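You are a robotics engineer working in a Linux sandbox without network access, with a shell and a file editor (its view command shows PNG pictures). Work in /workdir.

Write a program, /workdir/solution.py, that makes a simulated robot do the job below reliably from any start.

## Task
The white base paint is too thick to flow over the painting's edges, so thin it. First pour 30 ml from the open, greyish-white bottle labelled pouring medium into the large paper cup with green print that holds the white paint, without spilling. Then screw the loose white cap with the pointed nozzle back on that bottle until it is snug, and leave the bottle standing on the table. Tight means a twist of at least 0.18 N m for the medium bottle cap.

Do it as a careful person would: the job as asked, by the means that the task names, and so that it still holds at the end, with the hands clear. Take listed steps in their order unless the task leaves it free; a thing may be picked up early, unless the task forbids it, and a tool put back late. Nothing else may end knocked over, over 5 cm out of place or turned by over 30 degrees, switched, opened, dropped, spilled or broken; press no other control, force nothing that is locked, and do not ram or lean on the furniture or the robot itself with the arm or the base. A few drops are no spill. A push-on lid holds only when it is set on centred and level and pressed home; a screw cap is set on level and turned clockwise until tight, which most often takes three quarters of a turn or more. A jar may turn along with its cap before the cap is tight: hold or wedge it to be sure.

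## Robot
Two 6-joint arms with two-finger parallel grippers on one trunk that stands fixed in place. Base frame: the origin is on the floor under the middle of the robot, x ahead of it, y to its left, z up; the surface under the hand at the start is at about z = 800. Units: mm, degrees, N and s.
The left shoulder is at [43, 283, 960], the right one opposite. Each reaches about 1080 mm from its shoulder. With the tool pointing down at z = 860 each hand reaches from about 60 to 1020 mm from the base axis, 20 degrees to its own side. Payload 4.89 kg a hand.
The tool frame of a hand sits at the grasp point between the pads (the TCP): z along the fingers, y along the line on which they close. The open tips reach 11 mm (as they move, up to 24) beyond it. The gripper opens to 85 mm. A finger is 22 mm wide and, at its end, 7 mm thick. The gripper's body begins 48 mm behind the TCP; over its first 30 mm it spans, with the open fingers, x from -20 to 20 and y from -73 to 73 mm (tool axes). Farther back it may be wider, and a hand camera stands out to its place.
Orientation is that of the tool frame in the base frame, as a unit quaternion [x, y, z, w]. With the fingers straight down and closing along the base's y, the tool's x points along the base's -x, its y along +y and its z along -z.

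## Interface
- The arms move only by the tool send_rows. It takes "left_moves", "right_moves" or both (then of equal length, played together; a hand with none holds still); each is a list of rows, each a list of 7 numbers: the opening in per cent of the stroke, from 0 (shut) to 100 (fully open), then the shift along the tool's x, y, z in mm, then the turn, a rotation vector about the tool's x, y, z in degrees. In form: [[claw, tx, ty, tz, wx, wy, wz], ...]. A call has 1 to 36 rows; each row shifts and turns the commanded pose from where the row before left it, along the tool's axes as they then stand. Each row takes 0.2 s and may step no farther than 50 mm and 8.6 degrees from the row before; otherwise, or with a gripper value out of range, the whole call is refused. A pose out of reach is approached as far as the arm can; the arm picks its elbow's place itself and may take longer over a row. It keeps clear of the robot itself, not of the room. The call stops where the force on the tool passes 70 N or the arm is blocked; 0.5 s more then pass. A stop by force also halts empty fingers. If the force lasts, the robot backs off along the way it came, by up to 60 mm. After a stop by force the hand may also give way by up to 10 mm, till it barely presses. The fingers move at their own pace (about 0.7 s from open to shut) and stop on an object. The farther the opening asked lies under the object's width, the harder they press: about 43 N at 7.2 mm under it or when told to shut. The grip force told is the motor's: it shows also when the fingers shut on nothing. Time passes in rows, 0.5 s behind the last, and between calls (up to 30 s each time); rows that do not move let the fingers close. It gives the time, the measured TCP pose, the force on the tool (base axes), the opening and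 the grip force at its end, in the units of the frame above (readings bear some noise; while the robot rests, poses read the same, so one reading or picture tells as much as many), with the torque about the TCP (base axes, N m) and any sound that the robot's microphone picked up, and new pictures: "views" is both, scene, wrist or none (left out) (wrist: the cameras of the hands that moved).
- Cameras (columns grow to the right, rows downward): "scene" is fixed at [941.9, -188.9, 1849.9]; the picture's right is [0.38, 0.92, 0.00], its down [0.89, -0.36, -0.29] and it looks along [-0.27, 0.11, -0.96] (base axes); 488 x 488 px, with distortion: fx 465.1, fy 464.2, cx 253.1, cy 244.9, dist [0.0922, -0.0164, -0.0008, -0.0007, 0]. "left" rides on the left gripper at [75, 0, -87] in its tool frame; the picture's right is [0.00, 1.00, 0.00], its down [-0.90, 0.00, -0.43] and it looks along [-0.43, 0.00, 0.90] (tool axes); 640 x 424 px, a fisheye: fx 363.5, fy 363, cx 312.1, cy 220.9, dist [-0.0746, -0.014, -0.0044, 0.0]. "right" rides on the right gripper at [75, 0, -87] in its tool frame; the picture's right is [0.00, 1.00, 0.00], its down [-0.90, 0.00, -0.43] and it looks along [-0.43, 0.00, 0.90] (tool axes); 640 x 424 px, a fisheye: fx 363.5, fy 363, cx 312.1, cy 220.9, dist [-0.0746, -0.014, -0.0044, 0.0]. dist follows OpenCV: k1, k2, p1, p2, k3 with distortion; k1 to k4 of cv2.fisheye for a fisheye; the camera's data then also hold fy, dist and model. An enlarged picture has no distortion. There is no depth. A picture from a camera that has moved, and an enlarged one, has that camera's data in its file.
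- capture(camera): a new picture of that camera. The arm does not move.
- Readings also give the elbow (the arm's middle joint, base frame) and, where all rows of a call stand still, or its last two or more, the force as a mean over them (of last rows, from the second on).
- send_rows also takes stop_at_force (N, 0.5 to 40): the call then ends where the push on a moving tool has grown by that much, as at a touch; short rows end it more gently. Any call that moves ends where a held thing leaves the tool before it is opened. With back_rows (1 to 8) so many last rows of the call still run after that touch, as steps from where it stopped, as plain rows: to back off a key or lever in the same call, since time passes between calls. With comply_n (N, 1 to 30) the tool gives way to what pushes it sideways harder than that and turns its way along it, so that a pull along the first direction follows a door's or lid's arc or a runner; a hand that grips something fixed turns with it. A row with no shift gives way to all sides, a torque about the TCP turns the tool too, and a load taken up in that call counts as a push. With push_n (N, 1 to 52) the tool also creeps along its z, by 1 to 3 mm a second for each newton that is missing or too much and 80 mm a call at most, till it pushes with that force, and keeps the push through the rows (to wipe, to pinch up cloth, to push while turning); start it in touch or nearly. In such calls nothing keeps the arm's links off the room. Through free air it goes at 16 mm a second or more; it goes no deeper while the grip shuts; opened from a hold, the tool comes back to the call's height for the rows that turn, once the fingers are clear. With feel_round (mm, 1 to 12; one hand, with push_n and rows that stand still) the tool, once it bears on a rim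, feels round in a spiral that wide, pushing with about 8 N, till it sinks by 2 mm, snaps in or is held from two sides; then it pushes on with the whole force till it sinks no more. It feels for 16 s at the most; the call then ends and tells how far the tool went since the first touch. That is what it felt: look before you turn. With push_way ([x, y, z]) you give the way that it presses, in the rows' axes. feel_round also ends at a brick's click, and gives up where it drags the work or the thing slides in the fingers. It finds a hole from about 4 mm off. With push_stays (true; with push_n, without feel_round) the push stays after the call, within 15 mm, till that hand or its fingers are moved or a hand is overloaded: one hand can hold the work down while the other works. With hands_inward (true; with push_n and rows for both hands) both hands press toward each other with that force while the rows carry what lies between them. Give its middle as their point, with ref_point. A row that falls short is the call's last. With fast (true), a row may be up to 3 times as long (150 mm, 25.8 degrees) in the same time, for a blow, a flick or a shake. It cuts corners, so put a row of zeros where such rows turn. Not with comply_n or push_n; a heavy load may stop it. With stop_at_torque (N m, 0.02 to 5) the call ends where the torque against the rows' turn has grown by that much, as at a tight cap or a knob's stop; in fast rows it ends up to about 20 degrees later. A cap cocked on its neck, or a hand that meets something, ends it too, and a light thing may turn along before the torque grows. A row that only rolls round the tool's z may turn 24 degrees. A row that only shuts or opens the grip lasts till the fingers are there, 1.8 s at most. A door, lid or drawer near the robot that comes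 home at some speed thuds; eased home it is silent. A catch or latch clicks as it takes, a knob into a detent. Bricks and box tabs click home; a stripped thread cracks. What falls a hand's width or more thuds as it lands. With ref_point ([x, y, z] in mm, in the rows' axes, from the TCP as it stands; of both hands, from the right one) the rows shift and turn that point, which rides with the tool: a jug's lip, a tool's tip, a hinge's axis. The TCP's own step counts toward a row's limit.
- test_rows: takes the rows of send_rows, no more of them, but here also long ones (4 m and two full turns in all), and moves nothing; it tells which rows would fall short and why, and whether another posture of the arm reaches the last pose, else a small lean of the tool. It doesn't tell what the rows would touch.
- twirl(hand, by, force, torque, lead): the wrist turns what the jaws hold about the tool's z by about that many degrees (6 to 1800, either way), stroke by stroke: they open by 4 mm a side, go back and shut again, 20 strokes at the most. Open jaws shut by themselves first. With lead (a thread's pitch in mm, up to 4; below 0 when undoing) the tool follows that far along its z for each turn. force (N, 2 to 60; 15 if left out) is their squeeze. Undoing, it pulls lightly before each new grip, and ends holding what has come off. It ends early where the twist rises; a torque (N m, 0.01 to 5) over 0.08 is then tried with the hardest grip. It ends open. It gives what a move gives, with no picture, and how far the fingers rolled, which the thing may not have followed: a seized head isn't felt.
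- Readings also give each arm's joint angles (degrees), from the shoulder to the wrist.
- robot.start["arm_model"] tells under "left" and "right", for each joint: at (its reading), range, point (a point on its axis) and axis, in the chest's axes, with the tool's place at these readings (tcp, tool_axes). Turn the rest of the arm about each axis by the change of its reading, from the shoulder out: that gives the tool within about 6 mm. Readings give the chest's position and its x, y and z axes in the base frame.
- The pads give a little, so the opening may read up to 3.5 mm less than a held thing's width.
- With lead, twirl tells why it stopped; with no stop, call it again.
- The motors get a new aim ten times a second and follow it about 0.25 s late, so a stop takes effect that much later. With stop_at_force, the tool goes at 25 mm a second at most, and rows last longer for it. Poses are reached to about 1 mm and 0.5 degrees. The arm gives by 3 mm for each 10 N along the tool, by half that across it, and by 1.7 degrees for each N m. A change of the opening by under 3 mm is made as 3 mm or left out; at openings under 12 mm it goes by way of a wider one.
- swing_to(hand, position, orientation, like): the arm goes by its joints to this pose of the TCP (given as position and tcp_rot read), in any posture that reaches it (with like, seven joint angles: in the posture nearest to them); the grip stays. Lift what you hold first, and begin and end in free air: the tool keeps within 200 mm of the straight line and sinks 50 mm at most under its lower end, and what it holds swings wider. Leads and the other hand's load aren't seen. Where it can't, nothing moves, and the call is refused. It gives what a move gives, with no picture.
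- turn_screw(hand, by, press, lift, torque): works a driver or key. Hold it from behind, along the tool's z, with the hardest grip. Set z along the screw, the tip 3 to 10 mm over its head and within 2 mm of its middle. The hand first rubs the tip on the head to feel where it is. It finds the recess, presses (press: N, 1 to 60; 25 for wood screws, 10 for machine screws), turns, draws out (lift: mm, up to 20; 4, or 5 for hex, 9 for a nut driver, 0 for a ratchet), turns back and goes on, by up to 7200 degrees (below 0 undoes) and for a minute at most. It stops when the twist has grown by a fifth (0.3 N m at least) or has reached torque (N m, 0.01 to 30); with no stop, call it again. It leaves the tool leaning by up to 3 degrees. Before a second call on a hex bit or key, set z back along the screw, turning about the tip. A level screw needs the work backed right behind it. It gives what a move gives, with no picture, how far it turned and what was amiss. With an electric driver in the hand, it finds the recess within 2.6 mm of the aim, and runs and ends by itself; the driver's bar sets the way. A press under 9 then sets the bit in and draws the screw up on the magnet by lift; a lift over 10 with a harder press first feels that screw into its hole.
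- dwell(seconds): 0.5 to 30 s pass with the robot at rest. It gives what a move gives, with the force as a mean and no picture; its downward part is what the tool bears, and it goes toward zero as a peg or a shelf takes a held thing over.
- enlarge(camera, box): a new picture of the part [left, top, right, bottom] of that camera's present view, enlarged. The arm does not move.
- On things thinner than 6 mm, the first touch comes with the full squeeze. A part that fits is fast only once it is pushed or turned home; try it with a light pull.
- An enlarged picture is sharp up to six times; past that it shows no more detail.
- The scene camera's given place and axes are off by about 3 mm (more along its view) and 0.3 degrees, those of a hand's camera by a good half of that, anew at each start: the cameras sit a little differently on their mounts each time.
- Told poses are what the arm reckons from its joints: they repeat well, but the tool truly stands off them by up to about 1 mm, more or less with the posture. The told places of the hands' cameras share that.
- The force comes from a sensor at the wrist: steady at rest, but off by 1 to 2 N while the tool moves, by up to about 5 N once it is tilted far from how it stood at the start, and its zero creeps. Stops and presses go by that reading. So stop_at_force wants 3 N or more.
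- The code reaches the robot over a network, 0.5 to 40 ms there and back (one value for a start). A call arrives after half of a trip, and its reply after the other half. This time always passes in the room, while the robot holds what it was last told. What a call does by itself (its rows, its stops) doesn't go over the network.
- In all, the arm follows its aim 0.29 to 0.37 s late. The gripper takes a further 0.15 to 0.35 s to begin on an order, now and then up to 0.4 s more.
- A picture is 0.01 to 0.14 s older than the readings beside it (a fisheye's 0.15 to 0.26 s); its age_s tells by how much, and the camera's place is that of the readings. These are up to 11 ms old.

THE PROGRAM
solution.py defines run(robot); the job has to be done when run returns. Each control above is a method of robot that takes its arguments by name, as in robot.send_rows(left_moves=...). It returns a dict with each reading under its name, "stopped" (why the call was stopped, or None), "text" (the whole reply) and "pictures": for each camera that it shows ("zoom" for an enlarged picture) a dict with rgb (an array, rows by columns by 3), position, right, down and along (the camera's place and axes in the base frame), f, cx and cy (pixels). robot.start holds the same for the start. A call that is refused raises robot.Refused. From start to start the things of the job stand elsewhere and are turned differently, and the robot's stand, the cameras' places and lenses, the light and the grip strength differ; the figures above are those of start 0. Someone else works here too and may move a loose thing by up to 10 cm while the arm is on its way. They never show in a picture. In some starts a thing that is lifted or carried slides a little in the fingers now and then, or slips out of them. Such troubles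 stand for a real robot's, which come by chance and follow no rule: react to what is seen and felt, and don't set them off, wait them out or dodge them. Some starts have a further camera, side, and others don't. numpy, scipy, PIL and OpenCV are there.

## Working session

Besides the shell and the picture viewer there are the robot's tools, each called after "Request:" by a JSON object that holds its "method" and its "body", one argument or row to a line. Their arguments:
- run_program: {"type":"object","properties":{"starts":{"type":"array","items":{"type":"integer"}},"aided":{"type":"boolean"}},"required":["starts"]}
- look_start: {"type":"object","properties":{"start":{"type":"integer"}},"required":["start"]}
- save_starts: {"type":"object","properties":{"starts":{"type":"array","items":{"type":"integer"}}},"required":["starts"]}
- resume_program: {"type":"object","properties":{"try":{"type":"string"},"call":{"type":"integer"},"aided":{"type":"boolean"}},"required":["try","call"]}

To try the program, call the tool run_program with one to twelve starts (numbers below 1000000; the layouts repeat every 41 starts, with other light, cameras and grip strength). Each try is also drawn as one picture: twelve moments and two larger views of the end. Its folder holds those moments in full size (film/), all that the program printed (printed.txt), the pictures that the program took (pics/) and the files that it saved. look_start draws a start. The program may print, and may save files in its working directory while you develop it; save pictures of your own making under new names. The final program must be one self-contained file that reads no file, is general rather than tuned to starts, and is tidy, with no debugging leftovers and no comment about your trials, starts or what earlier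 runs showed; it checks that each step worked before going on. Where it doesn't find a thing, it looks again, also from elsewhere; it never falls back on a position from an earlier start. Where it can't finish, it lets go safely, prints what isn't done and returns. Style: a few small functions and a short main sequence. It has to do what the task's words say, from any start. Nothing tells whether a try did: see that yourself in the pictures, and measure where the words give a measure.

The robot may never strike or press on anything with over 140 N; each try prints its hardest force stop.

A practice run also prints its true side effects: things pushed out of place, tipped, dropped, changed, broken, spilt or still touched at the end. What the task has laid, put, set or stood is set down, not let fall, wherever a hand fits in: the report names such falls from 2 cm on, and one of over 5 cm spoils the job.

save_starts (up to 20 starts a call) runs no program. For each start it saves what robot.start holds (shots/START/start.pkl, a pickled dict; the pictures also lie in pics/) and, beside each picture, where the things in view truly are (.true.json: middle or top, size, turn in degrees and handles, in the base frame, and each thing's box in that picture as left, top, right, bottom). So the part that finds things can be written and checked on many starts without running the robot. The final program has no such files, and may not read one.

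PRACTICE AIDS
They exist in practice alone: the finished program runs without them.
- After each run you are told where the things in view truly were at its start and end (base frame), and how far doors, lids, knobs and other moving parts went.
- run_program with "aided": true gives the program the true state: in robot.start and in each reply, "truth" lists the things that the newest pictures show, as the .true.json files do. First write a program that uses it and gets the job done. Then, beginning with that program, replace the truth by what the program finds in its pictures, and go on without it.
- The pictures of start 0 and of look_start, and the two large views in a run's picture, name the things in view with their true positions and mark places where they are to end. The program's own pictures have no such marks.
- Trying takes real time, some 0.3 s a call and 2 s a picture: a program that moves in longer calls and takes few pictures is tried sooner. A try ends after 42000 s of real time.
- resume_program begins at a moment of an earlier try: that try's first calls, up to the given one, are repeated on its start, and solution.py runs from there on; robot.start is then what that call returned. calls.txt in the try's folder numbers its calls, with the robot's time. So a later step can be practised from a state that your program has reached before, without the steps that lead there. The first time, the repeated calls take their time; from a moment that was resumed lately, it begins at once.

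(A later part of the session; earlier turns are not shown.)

```bash
cd /workdir; cat dev/main.py
```

```text
"""Pour 30 ml of pouring medium into the cup of white paint, then screw the cap back on the bottle.

Lengths are in mm, angles in degrees, volumes in ml. A thing's place is the middle of its foot.
"""
from collections import namedtuple

import cv2
import numpy as np
from scipy.spatial.transform import Rotation

DOSE = 30.0
TWIST = 0.3                                 # N m, with a margin over what counts as tight
TABLE = 800.0
UP = np.array([0.0, 0.0, 1.0])
WORK_AREA = np.array([760.0, 0.0, TABLE])   # middle of the part of the table that is searched
BENCH = np.array([440.0, 200.0, TABLE])     # where both hands can work on the bottle
LAY_BY = np.array([600.0, -120.0, TABLE])   # over which the held bottle is out of the left arm's way

# A round thing: its convex parts as (radius, height) profiles, the rings that show as edges from above,
# its height, and the least score of a good match.
Shape = namedtuple("Shape", "name solids rings height good")
BOTTLE = Shape("bottle", [[(29.6, 1), (29.6, 128), (26, 141), (16, 149)], [(15.6, 150), (15.6, 160)]],
               [(15.6, 160), (14.3, 160)], 160, 0.45)
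BODY = Shape("body", [[(28.6, 0.5), (29.2, 2), (29.2, 128)]], [], 128, 0.4)
MOUTH = Shape("mouth", [[(14.6, -12.5), (14.6, 0)]], [(14.6, 0)], 0, 0.5)
CUP = Shape("cup", [[(30.1, 0), (40.8, 82)]], [(42.4, 83), (40.4, 83)], 84, 0.6)
CAP = Shape("cap", [[(18.5, 0), (18.5, 14), (17.5, 15)], [(4.3, 15), (4.1, 27.5), (2.4, 47)]],
            [(18.2, 14.5)], 47, 0.85)
CUP_FLOOR_RADIUS, CUP_TAPER = 29.5, 0.13
FIRST_SPOTS = 2.5                           # medium that it takes for spots to show on the paint
CAP_HOLD = 25.0                             # TCP above the foot of the held cap
CAP_SEAT = 151.0                            # foot of the loose cap on the standing bottle
CAP_LEAD = 3.5                              # pitch of its thread

# How the bottle sits in the fingers: the TCP's height on it, how far short of its axis the TCP is,
# and how steeply the fingers point towards its foot.
Hold = namedtuple("Hold", "height depth pitch")
SIDE_HOLD = Hold(66.0, 0.0, 25.0)


class Failed(Exception):
    """A step that could not be done."""


# ---------------------------------------------------------------- geometry

def at(place, height):
    return np.array([place[0], place[1], TABLE + height])


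def heading(azimuth):
    return np.array([np.cos(np.radians(azimuth)), np.sin(np.radians(azimuth)), 0.0])


def tool(azimuth, pitch, roll=0.0):
    """Tool axes with the fingers along azimuth, pitched down, and the camera underneath."""
    return Rotation.from_euler("ZYZ", [azimuth, 90 + pitch, roll], degrees=True).as_matrix()


def circle(radius, height):
    a = np.linspace(0, 2 * np.pi, 48, endpoint=False)
    return np.c_[radius * np.cos(a), radius * np.sin(a), np.full(len(a), height)]


def grid(spans, step):
    """Shifts that fill the box of these half sizes."""
    return np.stack(np.meshgrid(*[np.arange(-s, s + step / 2, step) for s in spans]), -1).reshape(-1, 3)


def project(pic, points):
    d = (np.asarray(points, float) - pic["position"]) @ np.c_[pic["right"], pic["down"], pic["along"]]
    r = np.hypot(d[..., 0], d[..., 1]) + 1e-9
    k = pic.get("dist", np.zeros(4))
    t = np.arctan2(r, d[..., 2]) if pic.get("model") == "fisheye" else r / np.maximum(d[..., 2], 1.0)
    t = t * (1 + k[0] * t ** 2 + k[1] * t ** 4)
    return d[..., :2] * (pic["f"] * t / r)[..., None] + [pic["cx"], pic["cy"]]


def pixels_per_mm(pic, point):
    return np.linalg.norm(np.diff(project(pic, [point, point + pic["right"]]), axis=0))


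# ---------------------------------------------------------------- vision

def outline(pic, shape, foot, axes):
    """Points along the edges that the shape would show, with the edges' directions in the picture."""
    loops = [foot + circle(*ring) @ axes.T for ring in shape.rings]
    for solid in shape.solids:
        cloud = foot + np.vstack([circle(*ring) for ring in solid]) @ axes.T
        loops.append(cloud[cv2.convexHull(project(pic, cloud).astype(np.float32), returnPoints=False)[:, 0]])
    points, angles = [], []
    for loop in loops:
        loop = np.vstack([loop, loop[:1]])
        sides = np.diff(project(pic, loop), axis=0)
        run = np.r_[0, np.cumsum(np.linalg.norm(sides, axis=1))]
        s = np.arange(0, run[-1], 3 * pixels_per_mm(pic, foot))
        points.append(np.stack([np.interp(s, run, c) for c in loop.T], 1))
        angles.append(np.arctan2(sides[:, 1], sides[:, 0])[np.searchsorted(run, s, "right") - 1])
    return np.vstack(points), np.concatenate(angles)


def edge_field(pic, blur):
    """Edge direction at each pixel as a doubled angle, weighted so that contrast hardly matters."""
    blur = max(0.9, blur)
    image = cv2.GaussianBlur(np.sqrt(pic["rgb"].astype(np.float32) + 4), (0, 0), blur)
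    gy, gx = np.gradient(image, axis=(0, 1))
    xx, yy, xy = (gx * gx).sum(2), (gy * gy).sum(2), (gx * gy).sum(2)
    power = cv2.GaussianBlur(xx + yy, (0, 0), 2 * blur) + 4 * np.median(xx + yy) + 1e-9
    return np.dstack([yy - xx, -2 * xy]) / power[..., None]


def best_shift(pic, field, shape, foot, shifts, axes=np.eye(3)):
    """Score and place of the shift at which the shape's outline lies best on the picture's edges."""
    points, angles = outline(pic, shape, foot, axes)
    shifts = shifts @ axes.T
    uv = project(pic, points + shifts[:, None]).astype(np.float32)
    seen = cv2.remap(field, uv[..., 0], uv[..., 1], cv2.INTER_LINEAR)
    scores = (seen[..., 0] * np.cos(2 * angles) + seen[..., 1] * np.sin(2 * angles)).mean(1)
    return scores.max(), foot + shifts[scores.argmax()]


def fit(pic, shape, foot, span):
    """Score and place of the best match of the upright shape within span of foot."""
    for step in (1.5, 0.5, 0.1):
        field = edge_field(pic, max(0.4, 0.55 * step) * pixels_per_mm(pic, foot))
        score, foot = best_shift(pic, field, shape, foot, grid([span, span, 0], step))
        span = 2 * step
    return score, foot


def fit_hold(pic, pose, hold, spans, step):
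    """Score and hold that match the picture of the held bottle best, within these spans around the given hold."""
    (tcp, tool_axes), field, found = pose, edge_field(pic, max(1.7, 1.2 * step)), []
    for pitch in hold.pitch + np.arange(-spans.pitch, spans.pitch + step / 2, step):
        axes = tool_axes @ tool(0, pitch).T
        foot = tcp + axes @ [hold.depth, 0, -hold.height]
        score, foot = best_shift(pic, field, BODY, foot, grid([spans.depth, 5, spans.height], step), axes)
        depth, _, rise = axes.T @ (foot - tcp)
        found.append((score, Hold(-rise, depth, pitch)))
    return max(found)


def inside_cup(pic, cup, along, across, height):
    """The picture's log colours at points in the cup, given as fractions of its radius along and across the view."""
    away = (cup - pic["position"]) * [1, 1, 0]
    away /= np.linalg.norm(away)
    along, across, height = (v[..., None] for v in np.broadcast_arrays(along, across, height))
    points = cup + (along * away + across * np.cross(UP, away)) * (CUP_FLOOR_RADIUS + CUP_TAPER * height) + height * UP
    uv = project(pic, points).astype(np.float32)
    return np.log(cv2.remap(pic["rgb"].astype(np.float32), uv, None, cv2.INTER_LINEAR) + 5)


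def paint_level(pic, cup):
    """Height at which the paint meets the cup's far wall."""
    heights, angles = np.arange(30, 76, 0.05), np.radians(np.arange(-55, 56))
    wall = inside_cup(pic, cup, np.cos(angles), np.sin(angles), heights[:, None]).mean(2)
    line = heights[np.gradient(cv2.GaussianBlur(wall, (0, 0), 1.5, sigmaY=5), axis=0).argmin(axis=0)]
    return np.median(line + line[::-1]) / 2


def spots_rise(before, after, cup, level):
    """How far the yellowish spots of medium that float at this level have risen; None if there are none."""
    def spots(pic, height):
        tint = inside_cup(pic, cup, *np.mgrid[-0.22:0.6:0.012, -0.6:0.6:0.012], height) @ [1.0, 0.0, -2.0]
        tint = cv2.GaussianBlur(tint, (0, 0), 1) - cv2.GaussianBlur(tint, (0, 0), 4)
        return tint / (np.linalg.norm(tint) + 1e-9)

    earlier = spots(before, level)
    match, rise = max(((earlier * spots(after, level + rise)).sum(), rise) for rise in np.arange(-0.5, 7, 0.05))
    return rise if match > 0.8 else None


def cup_volume(level):
    return np.pi * ((CUP_FLOOR_RADIUS + CUP_TAPER * level) ** 3 - CUP_FLOOR_RADIUS ** 3) / (3000 * CUP_TAPER)


# ---------------------------------------------------------------- cameras and hands

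class Camera:
    def __init__(self, robot, name):
        self.robot, self.name = robot, name
        self.lens = robot.start["pictures"][name]

    def view(self):
        return self.lens

    def enlarge(self, point, radius):
        view = self.view()
        size = np.array(view["rgb"].shape[1::-1]) - 1
        half = np.clip(radius * pixels_per_mm(view, point), 12, size.min() / 2)
        middle = np.clip(project(view, point), half, size - half)
        box = [int(v) for v in np.r_[middle - half, middle + half]]
        return self.robot.enlarge(camera=self.name, box=box)["pictures"]["zoom"]

    def match(self, shape, foot, span):
        return fit(self.enlarge(foot + UP * shape.height / 2, 35 + 0.35 * shape.height + span), shape, foot, span)

    def confirm(self, shape, foot, span):
        """The exact place of the shape if it stands within span of foot, else None."""
        score, seen = self.match(shape, foot, span + 3)
        return seen if score > shape.good and np.linalg.norm(seen - foot) < span else None

    def search(self, shape, middle, span):
        """Places within span of middle where the shape may stand, the likeliest first."""
        half = span / np.ceil(span / 140)
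        rough = []
        for tile in middle + grid([span - half, span - half, 0], 2 * half):
            pic = self.enlarge(tile + UP * shape.height / 2, 1.2 * half + 60)
            field = edge_field(pic, 1.2 * pixels_per_mm(pic, tile))
            cells = tile + grid([30 * np.ceil(half / 30 - 1)] * 2 + [0], 60)
            rough += [best_shift(pic, field, shape, foot, grid([30, 30, 0], 2.5)) for foot in cells]
        close = []
        for _, foot in sorted(rough, key=lambda f: -f[0]):
            if len(close) < 5 and all(np.linalg.norm(foot - other) > 20 for _, other in close):
                close.append(self.match(shape, foot, 9))
        return [foot for score, foot in sorted(close, key=lambda f: -f[0]) if score > shape.good]


class Hand(Camera):
    def __init__(self, robot, name, side):
        super().__init__(robot, name)
        self.reply = robot.start
        self.width = 85.0
        self.rest = np.array([430.0, side * 400 + 80, 1180]), tool(0, 90)
        tcp, axes = self.pose()
        self.mount = {k: axes.T @ self.lens[k] for k in ("right", "down", "along")}
        self.mount_place = axes.T @ (self.lens["position"] - tcp)

    def read(self, key):
        return np.array(self.reply[f"{self.name}_{key}"])

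    def pose(self):
        return self.read("position"), Rotation.from_quat(self.read("tcp_rot")).as_matrix()

    def shifted(self, shift):
        tcp, axes = self.pose()
        return tcp + shift, axes

    def height(self):
        return self.pose()[0][2] - TABLE

    def view(self):
        tcp, axes = self.pose()
        return {**self.lens, **{k: axes @ v for k, v in self.mount.items()}, "position": tcp + axes @ self.mount_place}

    def viewpoint(self, point, azimuth, pitch, elevation, distance):
        """The pose in which the camera looks down on point from that elevation and distance."""
        axes, e = tool(azimuth, pitch), np.radians(elevation)
        return point + distance * (np.sin(e) * UP - np.cos(e) * heading(azimuth)) - axes @ self.mount_place, axes

    def rows(self, poses, step, turn):
        (tcp, axes), rows = self.pose(), []
        for goal, goal_axes in poses:
            spin = Rotation.from_matrix(axes.T @ goal_axes).as_rotvec(degrees=True)
            n = int(np.ceil(max(np.linalg.norm(goal - tcp) / step, np.linalg.norm(spin) / turn, 1)))
            for k in range(n):
                now = axes @ Rotation.from_rotvec(spin * k / n, degrees=True).as_matrix()
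                rows.append([float(v) for v in (self.width / 0.85, *now.T @ (goal - tcp) / n, *spin / n)])
            tcp, axes = goal, goal_axes
        return rows

    def reaches(self, *poses):
        return "fall short" not in self.robot.test_rows(**{self.name + "_moves": self.rows(poses, 150, 30)})["text"]

    def move(self, *poses, step=30, turn=7, settle=2, **options):
        """Go through the poses; returns why the move was stopped, if it was."""
        rows = self.rows(poses + poses[-1:] * settle, step, turn)
        for i in range(0, len(rows), 36):
            self.reply = self.robot.send_rows(**{self.name + "_moves": rows[i:i + 36]}, **options)
            if self.reply["stopped"] or "out of reach" in self.reply["text"]:
                return self.reply["stopped"] or "out of reach"
        return None

    def go(self, *poses, **options):
        stopped = self.move(*poses, **options)
        if stopped:
            raise Failed(f"the {self.name} hand was stopped: {stopped}")

    def wait(self, seconds):
        self.reply = self.robot.dwell(seconds=seconds)

    def grip(self, width):
        self.width = width
        self.move(self.pose(), settle=1)

    def holds(self):
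        return self.read("opening") > self.width + 3

    def let_go(self, width, back):
        self.grip(width)
        self.go(self.shifted(-back * self.pose()[1][:, 2]), step=20)


# ---------------------------------------------------------------- finding things

def sightings(hand, shape, hint):
    """Places where the thing may be: at the hint, as the fixed cameras see it, as the hand sees it from above."""
    if hint is not None:
        yield hint
    hand.go(hand.rest)
    for name, lens in sorted(hand.robot.start["pictures"].items(), key=lambda item: item[1]["along"][2]):
        if name not in ("left", "right"):
            yield from Camera(hand.robot, name).search(shape, WORK_AREA, 390)
    for spot in WORK_AREA + [[180, -60, 0], [-20, 60, 0], [-220, 120, 0]]:
        hand.go(hand.viewpoint(spot, 0, 80, 60, 520))
        yield from hand.search(shape, spot, 200)


def find(hand, shape, viewpoint, hint=None):
    """The thing's exact place, with the hand left at the viewpoint from which it was seen."""
    for foot in sightings(hand, shape, hint):
        for _ in range(3):
            if foot is None or not hand.reaches(viewpoint(foot)):
                break
            hand.go(viewpoint(foot))
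            seen = hand.confirm(shape, foot, 14)
            if seen is not None:
                return seen
            foot = next(iter(hand.search(shape, foot, 120)), None)
    raise Failed(f"the {shape.name} was not found")


# ---------------------------------------------------------------- the bottle

def arm_azimuth(place):
    """Direction in which the right arm points when its hand is over place."""
    d = place[:2] - [60, -420]
    return np.degrees(np.arctan2(d[1], d[0]) - np.arcsin(138 / np.linalg.norm(d)))


def upright_pose(place, azimuth, hold, lift=0.0):
    """The right hand's pose with the bottle upright, that far above place."""
    return at(place, hold.height + lift) - hold.depth * heading(azimuth), tool(azimuth, max(hold.pitch, 21))


def find_bottle(right, hint=None):
    return find(right, BOTTLE, lambda foot: right.viewpoint(at(foot, 100), arm_azimuth(foot) - 10, 60, 43, 290), hint)


def take_bottle(right, foot, azimuth, hold):
    grasp, axes = upright_pose(foot, azimuth, hold)
    right.go((at(foot, 190) - 120 * heading(azimuth), axes), (grasp - 80 * axes[:, 2], axes))
    if right.confirm(BOTTLE, foot, 14) is None:
        raise Failed("the bottle was moved")
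    right.go((grasp, axes), step=12)
    right.grip(45)
    if not 54 < right.read("opening") < 62:
        right.let_go(85, 80)
        raise Failed("the bottle is not in the fingers")


def see_hold(right, hold):
    """How the bottle sits in the fingers now; the hold as it was unless another one matches clearly better."""
    if not right.holds():
        right.let_go(85, 60)
        raise Failed("the bottle slipped out of the fingers")
    view = right.robot.capture(camera=right.name)["pictures"][right.name], right.pose()
    unchanged, _ = fit_hold(*view, hold, Hold(0.5, 0.5, 0.5), 0.5)
    _, seen = fit_hold(*view, hold._replace(height=hold.height + 18), Hold(26, 10, 18), 2)
    _, seen = max(fit_hold(*view, guess, Hold(4, 4, 4), 1) for guess in (hold, seen))
    score, seen = fit_hold(*view, seen, Hold(1, 1, 2), 0.5)
    note("hold", unchanged, score, seen, hold, right.pose())
    return seen if score > max(unchanged + 0.13, BODY.good) else hold


def stand_bottle(right, place, azimuth, hold):
    """Lower the bottle until it meets the table, and let go of it."""
    right.move(upright_pose(place, azimuth, hold, 140), upright_pose(place, azimuth, hold, 65), step=25)
    for _ in range(3):
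        hold = see_hold(right, hold)
        right.move(upright_pose(place, azimuth, hold, 35), step=12)
        touched = right.move(upright_pose(place, azimuth, hold, -15), step=4, stop_at_force=5)
        if touched and right.height() < hold.height + 8:
            break
    right.let_go(85, 80)


def fetch_bottle(right):
    """Take the bottle as low as the hand's camera clears the cup, and stand it on the bench."""
    foot = find_bottle(right)
    for swing, pitch in ((-28, 47), (-18, 47), (-10, 46), (-5, 44), (0, 42), (0, 39), (0, 36)):
        azimuth = arm_azimuth(foot) + swing
        hold = Hold(CUP.height + 10 - tool(0, pitch)[2] @ [86, 0, -85], 3.0, pitch)
        if right.reaches(upright_pose(foot, azimuth, hold._replace(depth=-6))):
            break
    else:
        raise Failed("the bottle is out of reach")
    take_bottle(right, foot, azimuth, hold)
    right.move(right.shifted(150 * UP - 25 * heading(azimuth)), step=12)
    hold = see_hold(right, hold)
    if hold.height > 112:
        stand_bottle(right, foot, azimuth, hold)
        raise Failed("the bottle slid in the fingers")
    stand_bottle(right, BENCH, arm_azimuth(BENCH), hold)


def hold_from_side(right):
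    foot = find_bottle(right, BENCH)
    if np.linalg.norm(foot - BENCH) > 120:
        fetch_bottle(right)
        foot = find_bottle(right, BENCH)
    take_bottle(right, foot, arm_azimuth(foot), SIDE_HOLD)
    return foot


# ---------------------------------------------------------------- pouring

def pouring_pose(cup, hold, tilt):
    """The right hand's pose with the bottle tipped by tilt and its lip over the cup."""
    pitch = np.interp(tilt, [0, 45], [hold.pitch, 27])
    t, p, h = np.radians([tilt, pitch, hold.pitch])
    roll = np.arccos(np.clip((np.cos(t) - np.sin(h) * np.sin(p)) / (np.cos(h) * np.cos(p)), -1, 1))
    axes = tool(-25, pitch, -np.degrees(roll))
    bottle = axes @ tool(0, hold.pitch).T
    ahead = bottle[:, 2] * [1, 1, 0] / np.sin(t)
    lip = at(cup, CUP.height + np.interp(tilt, [0, 45, 65, 90], [220, 115, 65, 30]))
    lip = lip - ahead * np.interp(tilt, [0, 60], [70, 0]) + UP * max(0, 0.7 * (hold.height - 75))
    mouth = lip - 15.6 * (np.cos(t) * ahead - np.sin(t) * UP)
    return mouth - bottle @ [hold.depth, 0, BOTTLE.height - hold.height], axes


def look_into_cup(left, cup):
    pic = left.enlarge(at(cup, 70), 62)
    score, seen = fit(pic, CUP, cup, 4.5)
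    if score < CUP.good or np.linalg.norm(seen - cup) > 4:
        raise Failed("the cup was moved")
    return pic


class Gauge:
    """Tells how much medium is in the cup from the paint's edge or, where that lags, from the floating spots."""

    def __init__(self, left, cup, added):
        self.left, self.cup, self.pic = left, cup, look_into_cup(left, cup)
        self.base = cup_volume(paint_level(self.pic, cup)) - added
        self.by_spots = max(added, FIRST_SPOTS)

    def added(self):
        before, self.pic = self.pic, look_into_cup(self.left, self.cup)
        level = paint_level(self.pic, self.cup)
        by_edge = cup_volume(level) - self.base
        rise = spots_rise(before, self.pic, self.cup, level)
        note("gauge", self, by_edge, rise)
        if rise is None:
            self.by_spots = max(self.by_spots, by_edge)
            return by_edge
        self.by_spots += cup_volume(level) - cup_volume(level - rise)
        return by_edge if by_edge > self.by_spots - 2 else self.by_spots + 2


class Pouring:
    """Tips out small portions while the left hand's camera watches the cup."""

    def __init__(self, left, right):
        self.left, self.right = left, right
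        self.poured, self.peak, self.running = 0.0, 67.0, False
        self.cup, self.hold, self.tilt = None, SIDE_HOLD, 1.0

    def follow_hold(self):
        """Allow for a slide in the fingers, which may have tipped the bottle farther."""
        before, self.hold = self.hold, see_hold(self.right, self.hold)
        if self.hold.height > 95 or not 12 < self.hold.pitch < 40:
            raise Failed("the bottle slid in the fingers")
        if self.hold != before:
            self.peak -= 2

    def tip(self, *tilts, **options):
        self.tilt = tilts[-1]
        return self.right.move(*[pouring_pose(self.cup, self.hold, t) for t in tilts], step=20, turn=8, **options)

    def swing(self, tilt):
        return self.tip(*np.linspace(self.tilt, tilt, 2 + int(abs(tilt - self.tilt) / 6))[1:])

    def meter(self):
        """Nod the bottle a little farther each time. The medium gushes once it runs, so each nod is brief."""
        gauge = Gauge(self.left, self.cup, self.poured)
        for _ in range(60):
            self.follow_hold()
            stopped = self.tip(*self.peak - np.array([7, 5, 3, 1.7, 0.8, 0.3, 0, 0, 0, 5, 10]), settle=0)
            self.right.wait(3)
            portion = gauge.added() - self.poured
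            self.poured += portion
            note("%.1f:%.1f" % (self.peak, self.poured))
            if self.poured > DOSE - 1 or SHORT:
                return
            if stopped or self.peak > 115:
                raise Failed(f"the bottle cannot be tipped farther: {stopped or 'it ran dry'}")
            self.running |= abs(self.poured) > 1.2
            wanted = np.clip((DOSE - self.poured) / 3, 1.5, 6)
            self.peak += np.clip((wanted - portion) / 4 + portion / 10, -1.5, 1.2) if self.running else 2.5
        raise Failed("the medium does not run")

    def pour(self):
        left, right = self.left, self.right
        bench = hold_from_side(right)
        self.hold, self.tilt, self.peak = SIDE_HOLD, 1.0, self.peak - 2
        right.move(right.shifted(140 * UP), step=12)
        try:
            right.go(upright_pose(LAY_BY, 0, self.hold, 140), step=25)
            self.cup = find(left, CUP, lambda foot: left.viewpoint(at(foot, 70), -60, 65, 52, 340), self.cup)
            for tilt in (2, 25, 55):
                self.follow_hold()
                look_into_cup(left, self.cup)
                if self.swing(tilt):
                    raise Failed("the bottle could not be brought over the cup")
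            self.meter()
        finally:
            if self.tilt > 1:
                self.swing(1.0)
            right.move(upright_pose(LAY_BY, 0, self.hold, 140), step=25)
            note("final", left, self.cup)
            left.move(left.shifted([-100, 100, 60]), left.rest)
            stand_bottle(right, bench, arm_azimuth(bench), see_hold(right, self.hold))


# ---------------------------------------------------------------- the cap

def take_cap(left):
    """Two looks a quarter turn apart cancel the camera's offset, so the cap ends up on the tool's axis."""
    left.grip(64)
    first = find(left, CAP, lambda foot: (at(foot, 220), tool(-110, 90)))
    axes = tool(-20, 90)
    left.go((at(first, 220), axes), (at(first, 130), axes))
    second = left.confirm(CAP, first, 10)
    if second is None:
        raise Failed("the cap was moved")
    foot = (first + second + np.cross(UP, second - first)) / 2
    left.go((at(foot, 65), axes))
    if not left.move((at(foot, CAP_HOLD), axes), step=5, stop_at_force=6):
        left.grip(28)
    if not 34 < left.read("opening") < 40:
        left.let_go(64, 100)
        raise Failed("the cap is not in the fingers")
    return foot


def seat_cap(left, bottle):
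    """Lower the held cap over the neck, feeling for it if the cap lands on the rim."""
    azimuth, seated = arm_azimuth(bottle) - 90, CAP_SEAT + CAP_HOLD + 5
    axes = tool(azimuth, 90)
    left.go(left.shifted((245 - left.height()) * UP), (at(bottle, 245) + 15 * heading(azimuth), axes), step=25)
    mouth = left.confirm(MOUTH, at(bottle, BOTTLE.height), 12)
    tcp = left.pose()[0]
    score, cap = fit(left.enlarge(tcp - 8 * UP, 40), CAP, tcp - CAP_HOLD * UP, 6)
    if mouth is None or score < 0.5 or not left.holds():
        raise Failed("the cap or the bottle's mouth is not in sight")
    target = mouth + tcp - cap
    left.go((target + 10 * UP, axes), step=12)
    left.move((target - 18 * UP, axes), step=2, stop_at_force=6)
    note("touch %.1f" % (left.height() - CAP_HOLD))
    if left.height() > seated:
        left.move(left.pose(), push_n=8, feel_round=6)
    note("seat %.1f" % (left.height() - CAP_HOLD))
    if left.height() > seated:
        raise Failed("the cap did not go over the neck")


def screw_cap(left, bottle):
    """A cap that binds within half a turn is cocked, not tight: it is taken off again."""
    seat_cap(left, bottle)
    left.grip(46)
    left.go((at(left.pose()[0], CAP_SEAT + CAP_HOLD), left.pose()[1]))
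    left.reply = left.robot.twirl(hand=left.name, by=900, force=20, torque=TWIST, lead=CAP_LEAD)
    note("[twirl", left.reply["fingers rolled"], left.height() - CAP_HOLD)
    if "rose to the torque" not in str(left.reply["stopped"]) or left.reply["fingers rolled"] < 160:
        left.reply = left.robot.twirl(hand=left.name, by=-900, force=30, lead=-CAP_LEAD)
        left.grip(28)
        raise Failed("the cap did not screw down")


def put_cap_on(left, bottle):
    home = take_cap(left)
    try:
        persist(screw_cap, left, bottle)
    except Failed:
        if left.holds():
            left.move(left.shifted(60 * UP), (at(home, 245), tool(-20, 90)), (at(home, 60), tool(-20, 90)))
            left.move((at(home, CAP_HOLD - 1), tool(-20, 90)), step=4, stop_at_force=5)
        raise
    finally:
        left.let_go(64, 100)


def cap_bottle(left, right):
    bottle = persist(hold_from_side, right)
    try:
        persist(put_cap_on, left, bottle)
    finally:
        right.let_go(85, 80)


# ---------------------------------------------------------------- the job

def persist(step, *args):
    """Give a step three tries; each one looks at things anew."""
    for tries_left in (2, 1, 0):
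        try:
            return step(*args)
        except Failed as failure:
            if not tries_left:
                raise
            print("Trying again:", failure)


def run(robot):
    left, right = Hand(robot, "left", 1), Hand(robot, "right", -1)
    pouring = Pouring(left, right)
    try:
        left.go(left.rest)
        persist(fetch_bottle, right)
        persist(pouring.pour)
        cap_bottle(left, right)
        print(f"Poured {pouring.poured:.0f} ml; the cap is tight.")
    except (Failed, robot.Refused) as failure:
        print(f"Not done: {failure}. Poured {pouring.poured:.0f} of {DOSE:.0f} ml; the cap is not known to be tight.")
    for hand in (left, right):
        hand.move(hand.shifted(max(0, 300 - hand.height()) * UP), hand.rest)
```

```bash
cd /workdir; cat dev/hook.py dev/long.py dev/mk.sh dev/clean.sh; cat dev/sum.py; ls runs | tail -30
```

```text
# ======== practice-only logging
np.set_printoptions(precision=1, suppress=True, linewidth=170)
_T = {}; _N = {'bottle': 'pouring medium bottle', 'mouth': 'pouring medium bottle', 'cup': 'large white paint cup', 'cap': 'medium bottle cap'}
_G = []; _last = {}; _A = {}; _rel = {}
class _Spy:
    def __init__(s, r): s._r = r; s.start = r.start; s.Refused = r.Refused; s.n = 0; s.eat(r.start, 'start')
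    def eat(s, rep, what):
        for t in rep.get('truth', []):
            o = _A.get(t['name']); c = np.array(t.get('centre', t.get('top', [0,0,0])), float)
            held = (t['name'] == _N['bottle'] and _last.get('right_finger_force', 0) > 10) or (t['name'] == _N['cap'] and _last.get('left_finger_force', 0) > 10)
            if o is not None and not held and np.linalg.norm(c - o) > 3:
                print('#%d t%.0f MOVED' % (s.n, rep.get('t', _last.get('t'))), t['name'], o, '->', c, 'tilt', t.get('tilt'), 'L', _last.get('left_position'), rep.get('left_position'), 'R', _last.get('right_position'), rep.get('right_position'))
            _A[t['name']] = c
            if t['name'] in _N.values(): _T[t['name']] = t
        if 'left_position' in rep:
            _last.update(rep)
            for h, n, w in (('right', 'bottle', 58), ('left', 'cap', 37)):
                t = [t for t in rep.get('truth', []) if t['name'] == _N[n]]
                if t and rep[h + '_finger_force'] > 10:
                    R = Rotation.from_quat(rep[h + '_tcp_rot']).as_matrix()
                    rel = R.T @ (np.array(t[0]['centre']) - rep[h + '_position'])
                    if h not in _rel or np.linalg.norm(rel - _rel[h]) > 2:
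                        print('#%d t%.0f INHAND' % (s.n, rep['t']), n, rel, 'tilt', t[0].get('tilt'), 'open', rep[h + '_opening']); _rel[h] = rel
                elif rep[h + '_finger_force'] <= 10: _rel.pop(h, None)
        if rep.get('stopped') and 'as much as was asked' not in rep['stopped'] and 'it sank' not in rep['stopped']: print('#%d' % s.n, what, 'STOPPED', rep['stopped'][:200])
        for l in rep.get('text', '').split('\n'):
            if 'sound' in l or 'heard' in l or 'out of reach' in l: print('#%d' % s.n, what, l[:200])
    def __getattr__(s, k):
        f = getattr(s._r, k)
        def g(**kw):
            rep = f(**kw); s.n += 1; s.eat(rep, k); return rep
        return g
import builtins
_log = open('log.txt', 'w')
def print(*a): builtins.print(*a, file=_log, flush=True)
def note(*a): print('#%d' % _S.n, *a)
_fit = fit
def fit(pic, shape, foot, span):
    score, f = _fit(pic, shape, foot, span); t = _T.get(_N.get(shape.name))
    print('#%d fit %s s %.2f at' % (_S.n, shape.name, score), f, 'moved %.0f' % np.linalg.norm(f - foot), 'err', (f[:2] - t['centre'][:2]) if t else None, 'cam z %.0f' % pic['position'][2])
    return score, f
def note(*a):
    if a[0] == 'hold':
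        _, u, s, h, hold, (tcp, R) = a; t = _T.get(_N['bottle']); B = R @ tool(0, h.pitch).T
        print('#%d hold s %.2f' % (_S.n, s), np.array(h), 'was', np.array(hold), 'err', B.T @ (tcp + B @ [h.depth, 0, 80 - h.height] - t['centre']) if t else None, 'tilt %.0f' % np.degrees(np.arccos(B[2, 2])), t and t.get('tilt'), 'u %.2f' % u, 'CHANGE' if s > u + .13 else '')
    elif a[0] == 'gauge':
        _G[:] = [a[1]]; print('#%d vol %.1f cup %.2f %.2f spots %.1f' % (_S.n, a[2], *a[1].cup[:2], -9 if a[3] is None else a[1].by_spots + 4.05 * a[3]))
    elif a[0] == 'final':
        if _G: print('#%d final %.1f' % (_S.n, cup_volume(paint_level(a[1].enlarge(at(a[2], 70), 62), a[2])) - _G[0].base))
    else: print('#%d' % _S.n, *a)
_run = run
def run(robot):
    global _S
    _S = _Spy(robot); _run(_S)
    print('END', {k: (v['centre'], v.get('tilt'), v['foot_top_z']) for k, v in _T.items()})
SHORT = False
#!/bin/bash
cd /workdir; cat "$@" > solution.py
#!/bin/bash
cd /workdir; grep -v '^\s*note(' dev/main.py | sed 's/ and not SHORT//' > solution.py; python3 -m py_compile solution.py && grep -c 'note\|SHORT' solution.py
import sys,re,glob,numpy as np
full='-v' in sys.argv
for pat in [a for a in sys.argv[1:] if a[0]!='-']:
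  for d in sorted(glob.glob(f'/workdir/runs/{pat}*'),key=lambda d:(d.split('_start')[0],int(d.split('start')[-1]))):
    try: L=open(d+'/log.txt').read().split('\n')
    except OSError: print(d,'no log'); continue
    pulses=[]; r=0; ch=''; vols=[]
    for l in L:
        m=re.match(r'#\d+ vol (\S+) .* spots (\S+)',l)
        if m: r=float(m[2]); vols.append(float(m[1]))
        if 'CHANGE' in l and pulses: ch='*'
        if re.match(r'#\d+ [\d.]+:-?[\d.]+$',l): pulses.append(ch+l.split()[1]+('r(e%.0f)'%vols[-1] if abs(float(l.split(':')[1])-vols[-1])>.2 else 'r(s%.0f)'%r if full and r>-9 else '')); ch=''
    k=next((i for i,p in enumerate(pulses) if abs(float(p.split(':')[1].split('r')[0]))>1 or 'r' in p),0)
    H=[re.match(r'#(\d+) hold s (\S+) \[(.*?)\] was \[(.*?)\] err (\[.*?\]|None)',l) for l in L]; H=[m for m in H if m]
    e=np.array([np.array(m[5][1:-1].split(),float) for m in H if m[5]!='None'])
    caps=[re.sub(r"#\d+ |\['t'.*?\] |fingers |'|stopped: the twist at the wrist rose to the torque asked for|0000+\d*|9999+\d*|strokes|rolled|[:,\[\]]",'',l) for l in L if re.match(r"#\d+ (final|touch|seat|\[)",l)]
    print('==',d[14:],'n%d'%len(pulses),' '.join(pulses[max(0,k-1):]),'|',re.sub(' +',' ',' '.join(caps)),'| hold s %.2f'%min(float(m[2]) for m in H) if H else '','err',abs(e).max(0).round().astype(int) if len(e) else '','ch',sum('CHANGE' in l for l in L))
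    last=None
    for l in L:
        l=l.replace('pouring medium bottle','B').replace('large white paint cup','C').replace('medium bottle cap','K')
        if 'INHAND' in l:
            if full: print('  ',l[:100])
        elif re.search(r'MOVED|STOPPED|Trying|Not done|sound|heard|out of reach',l) and 'twist at the wrist rose' not in l and not re.search(r'MOVED K .* 97[45].\] -> .* 97[12].\]',l): print('  ',l[:200])
015_start10
015_start11
015_start12
015_start13
015_start14
015_start15
015_start6
015_start7
015_start8
015_start9
016_start10
017_start10
018_start0
019_start10
019_start12
019_start2
020_start16
021_start10
021_start16
021_start17
021_start18
022_start18
023_start18
023_start19
023_start20
023_start21
023_start22
023_start23
023_start24
023_start25
```

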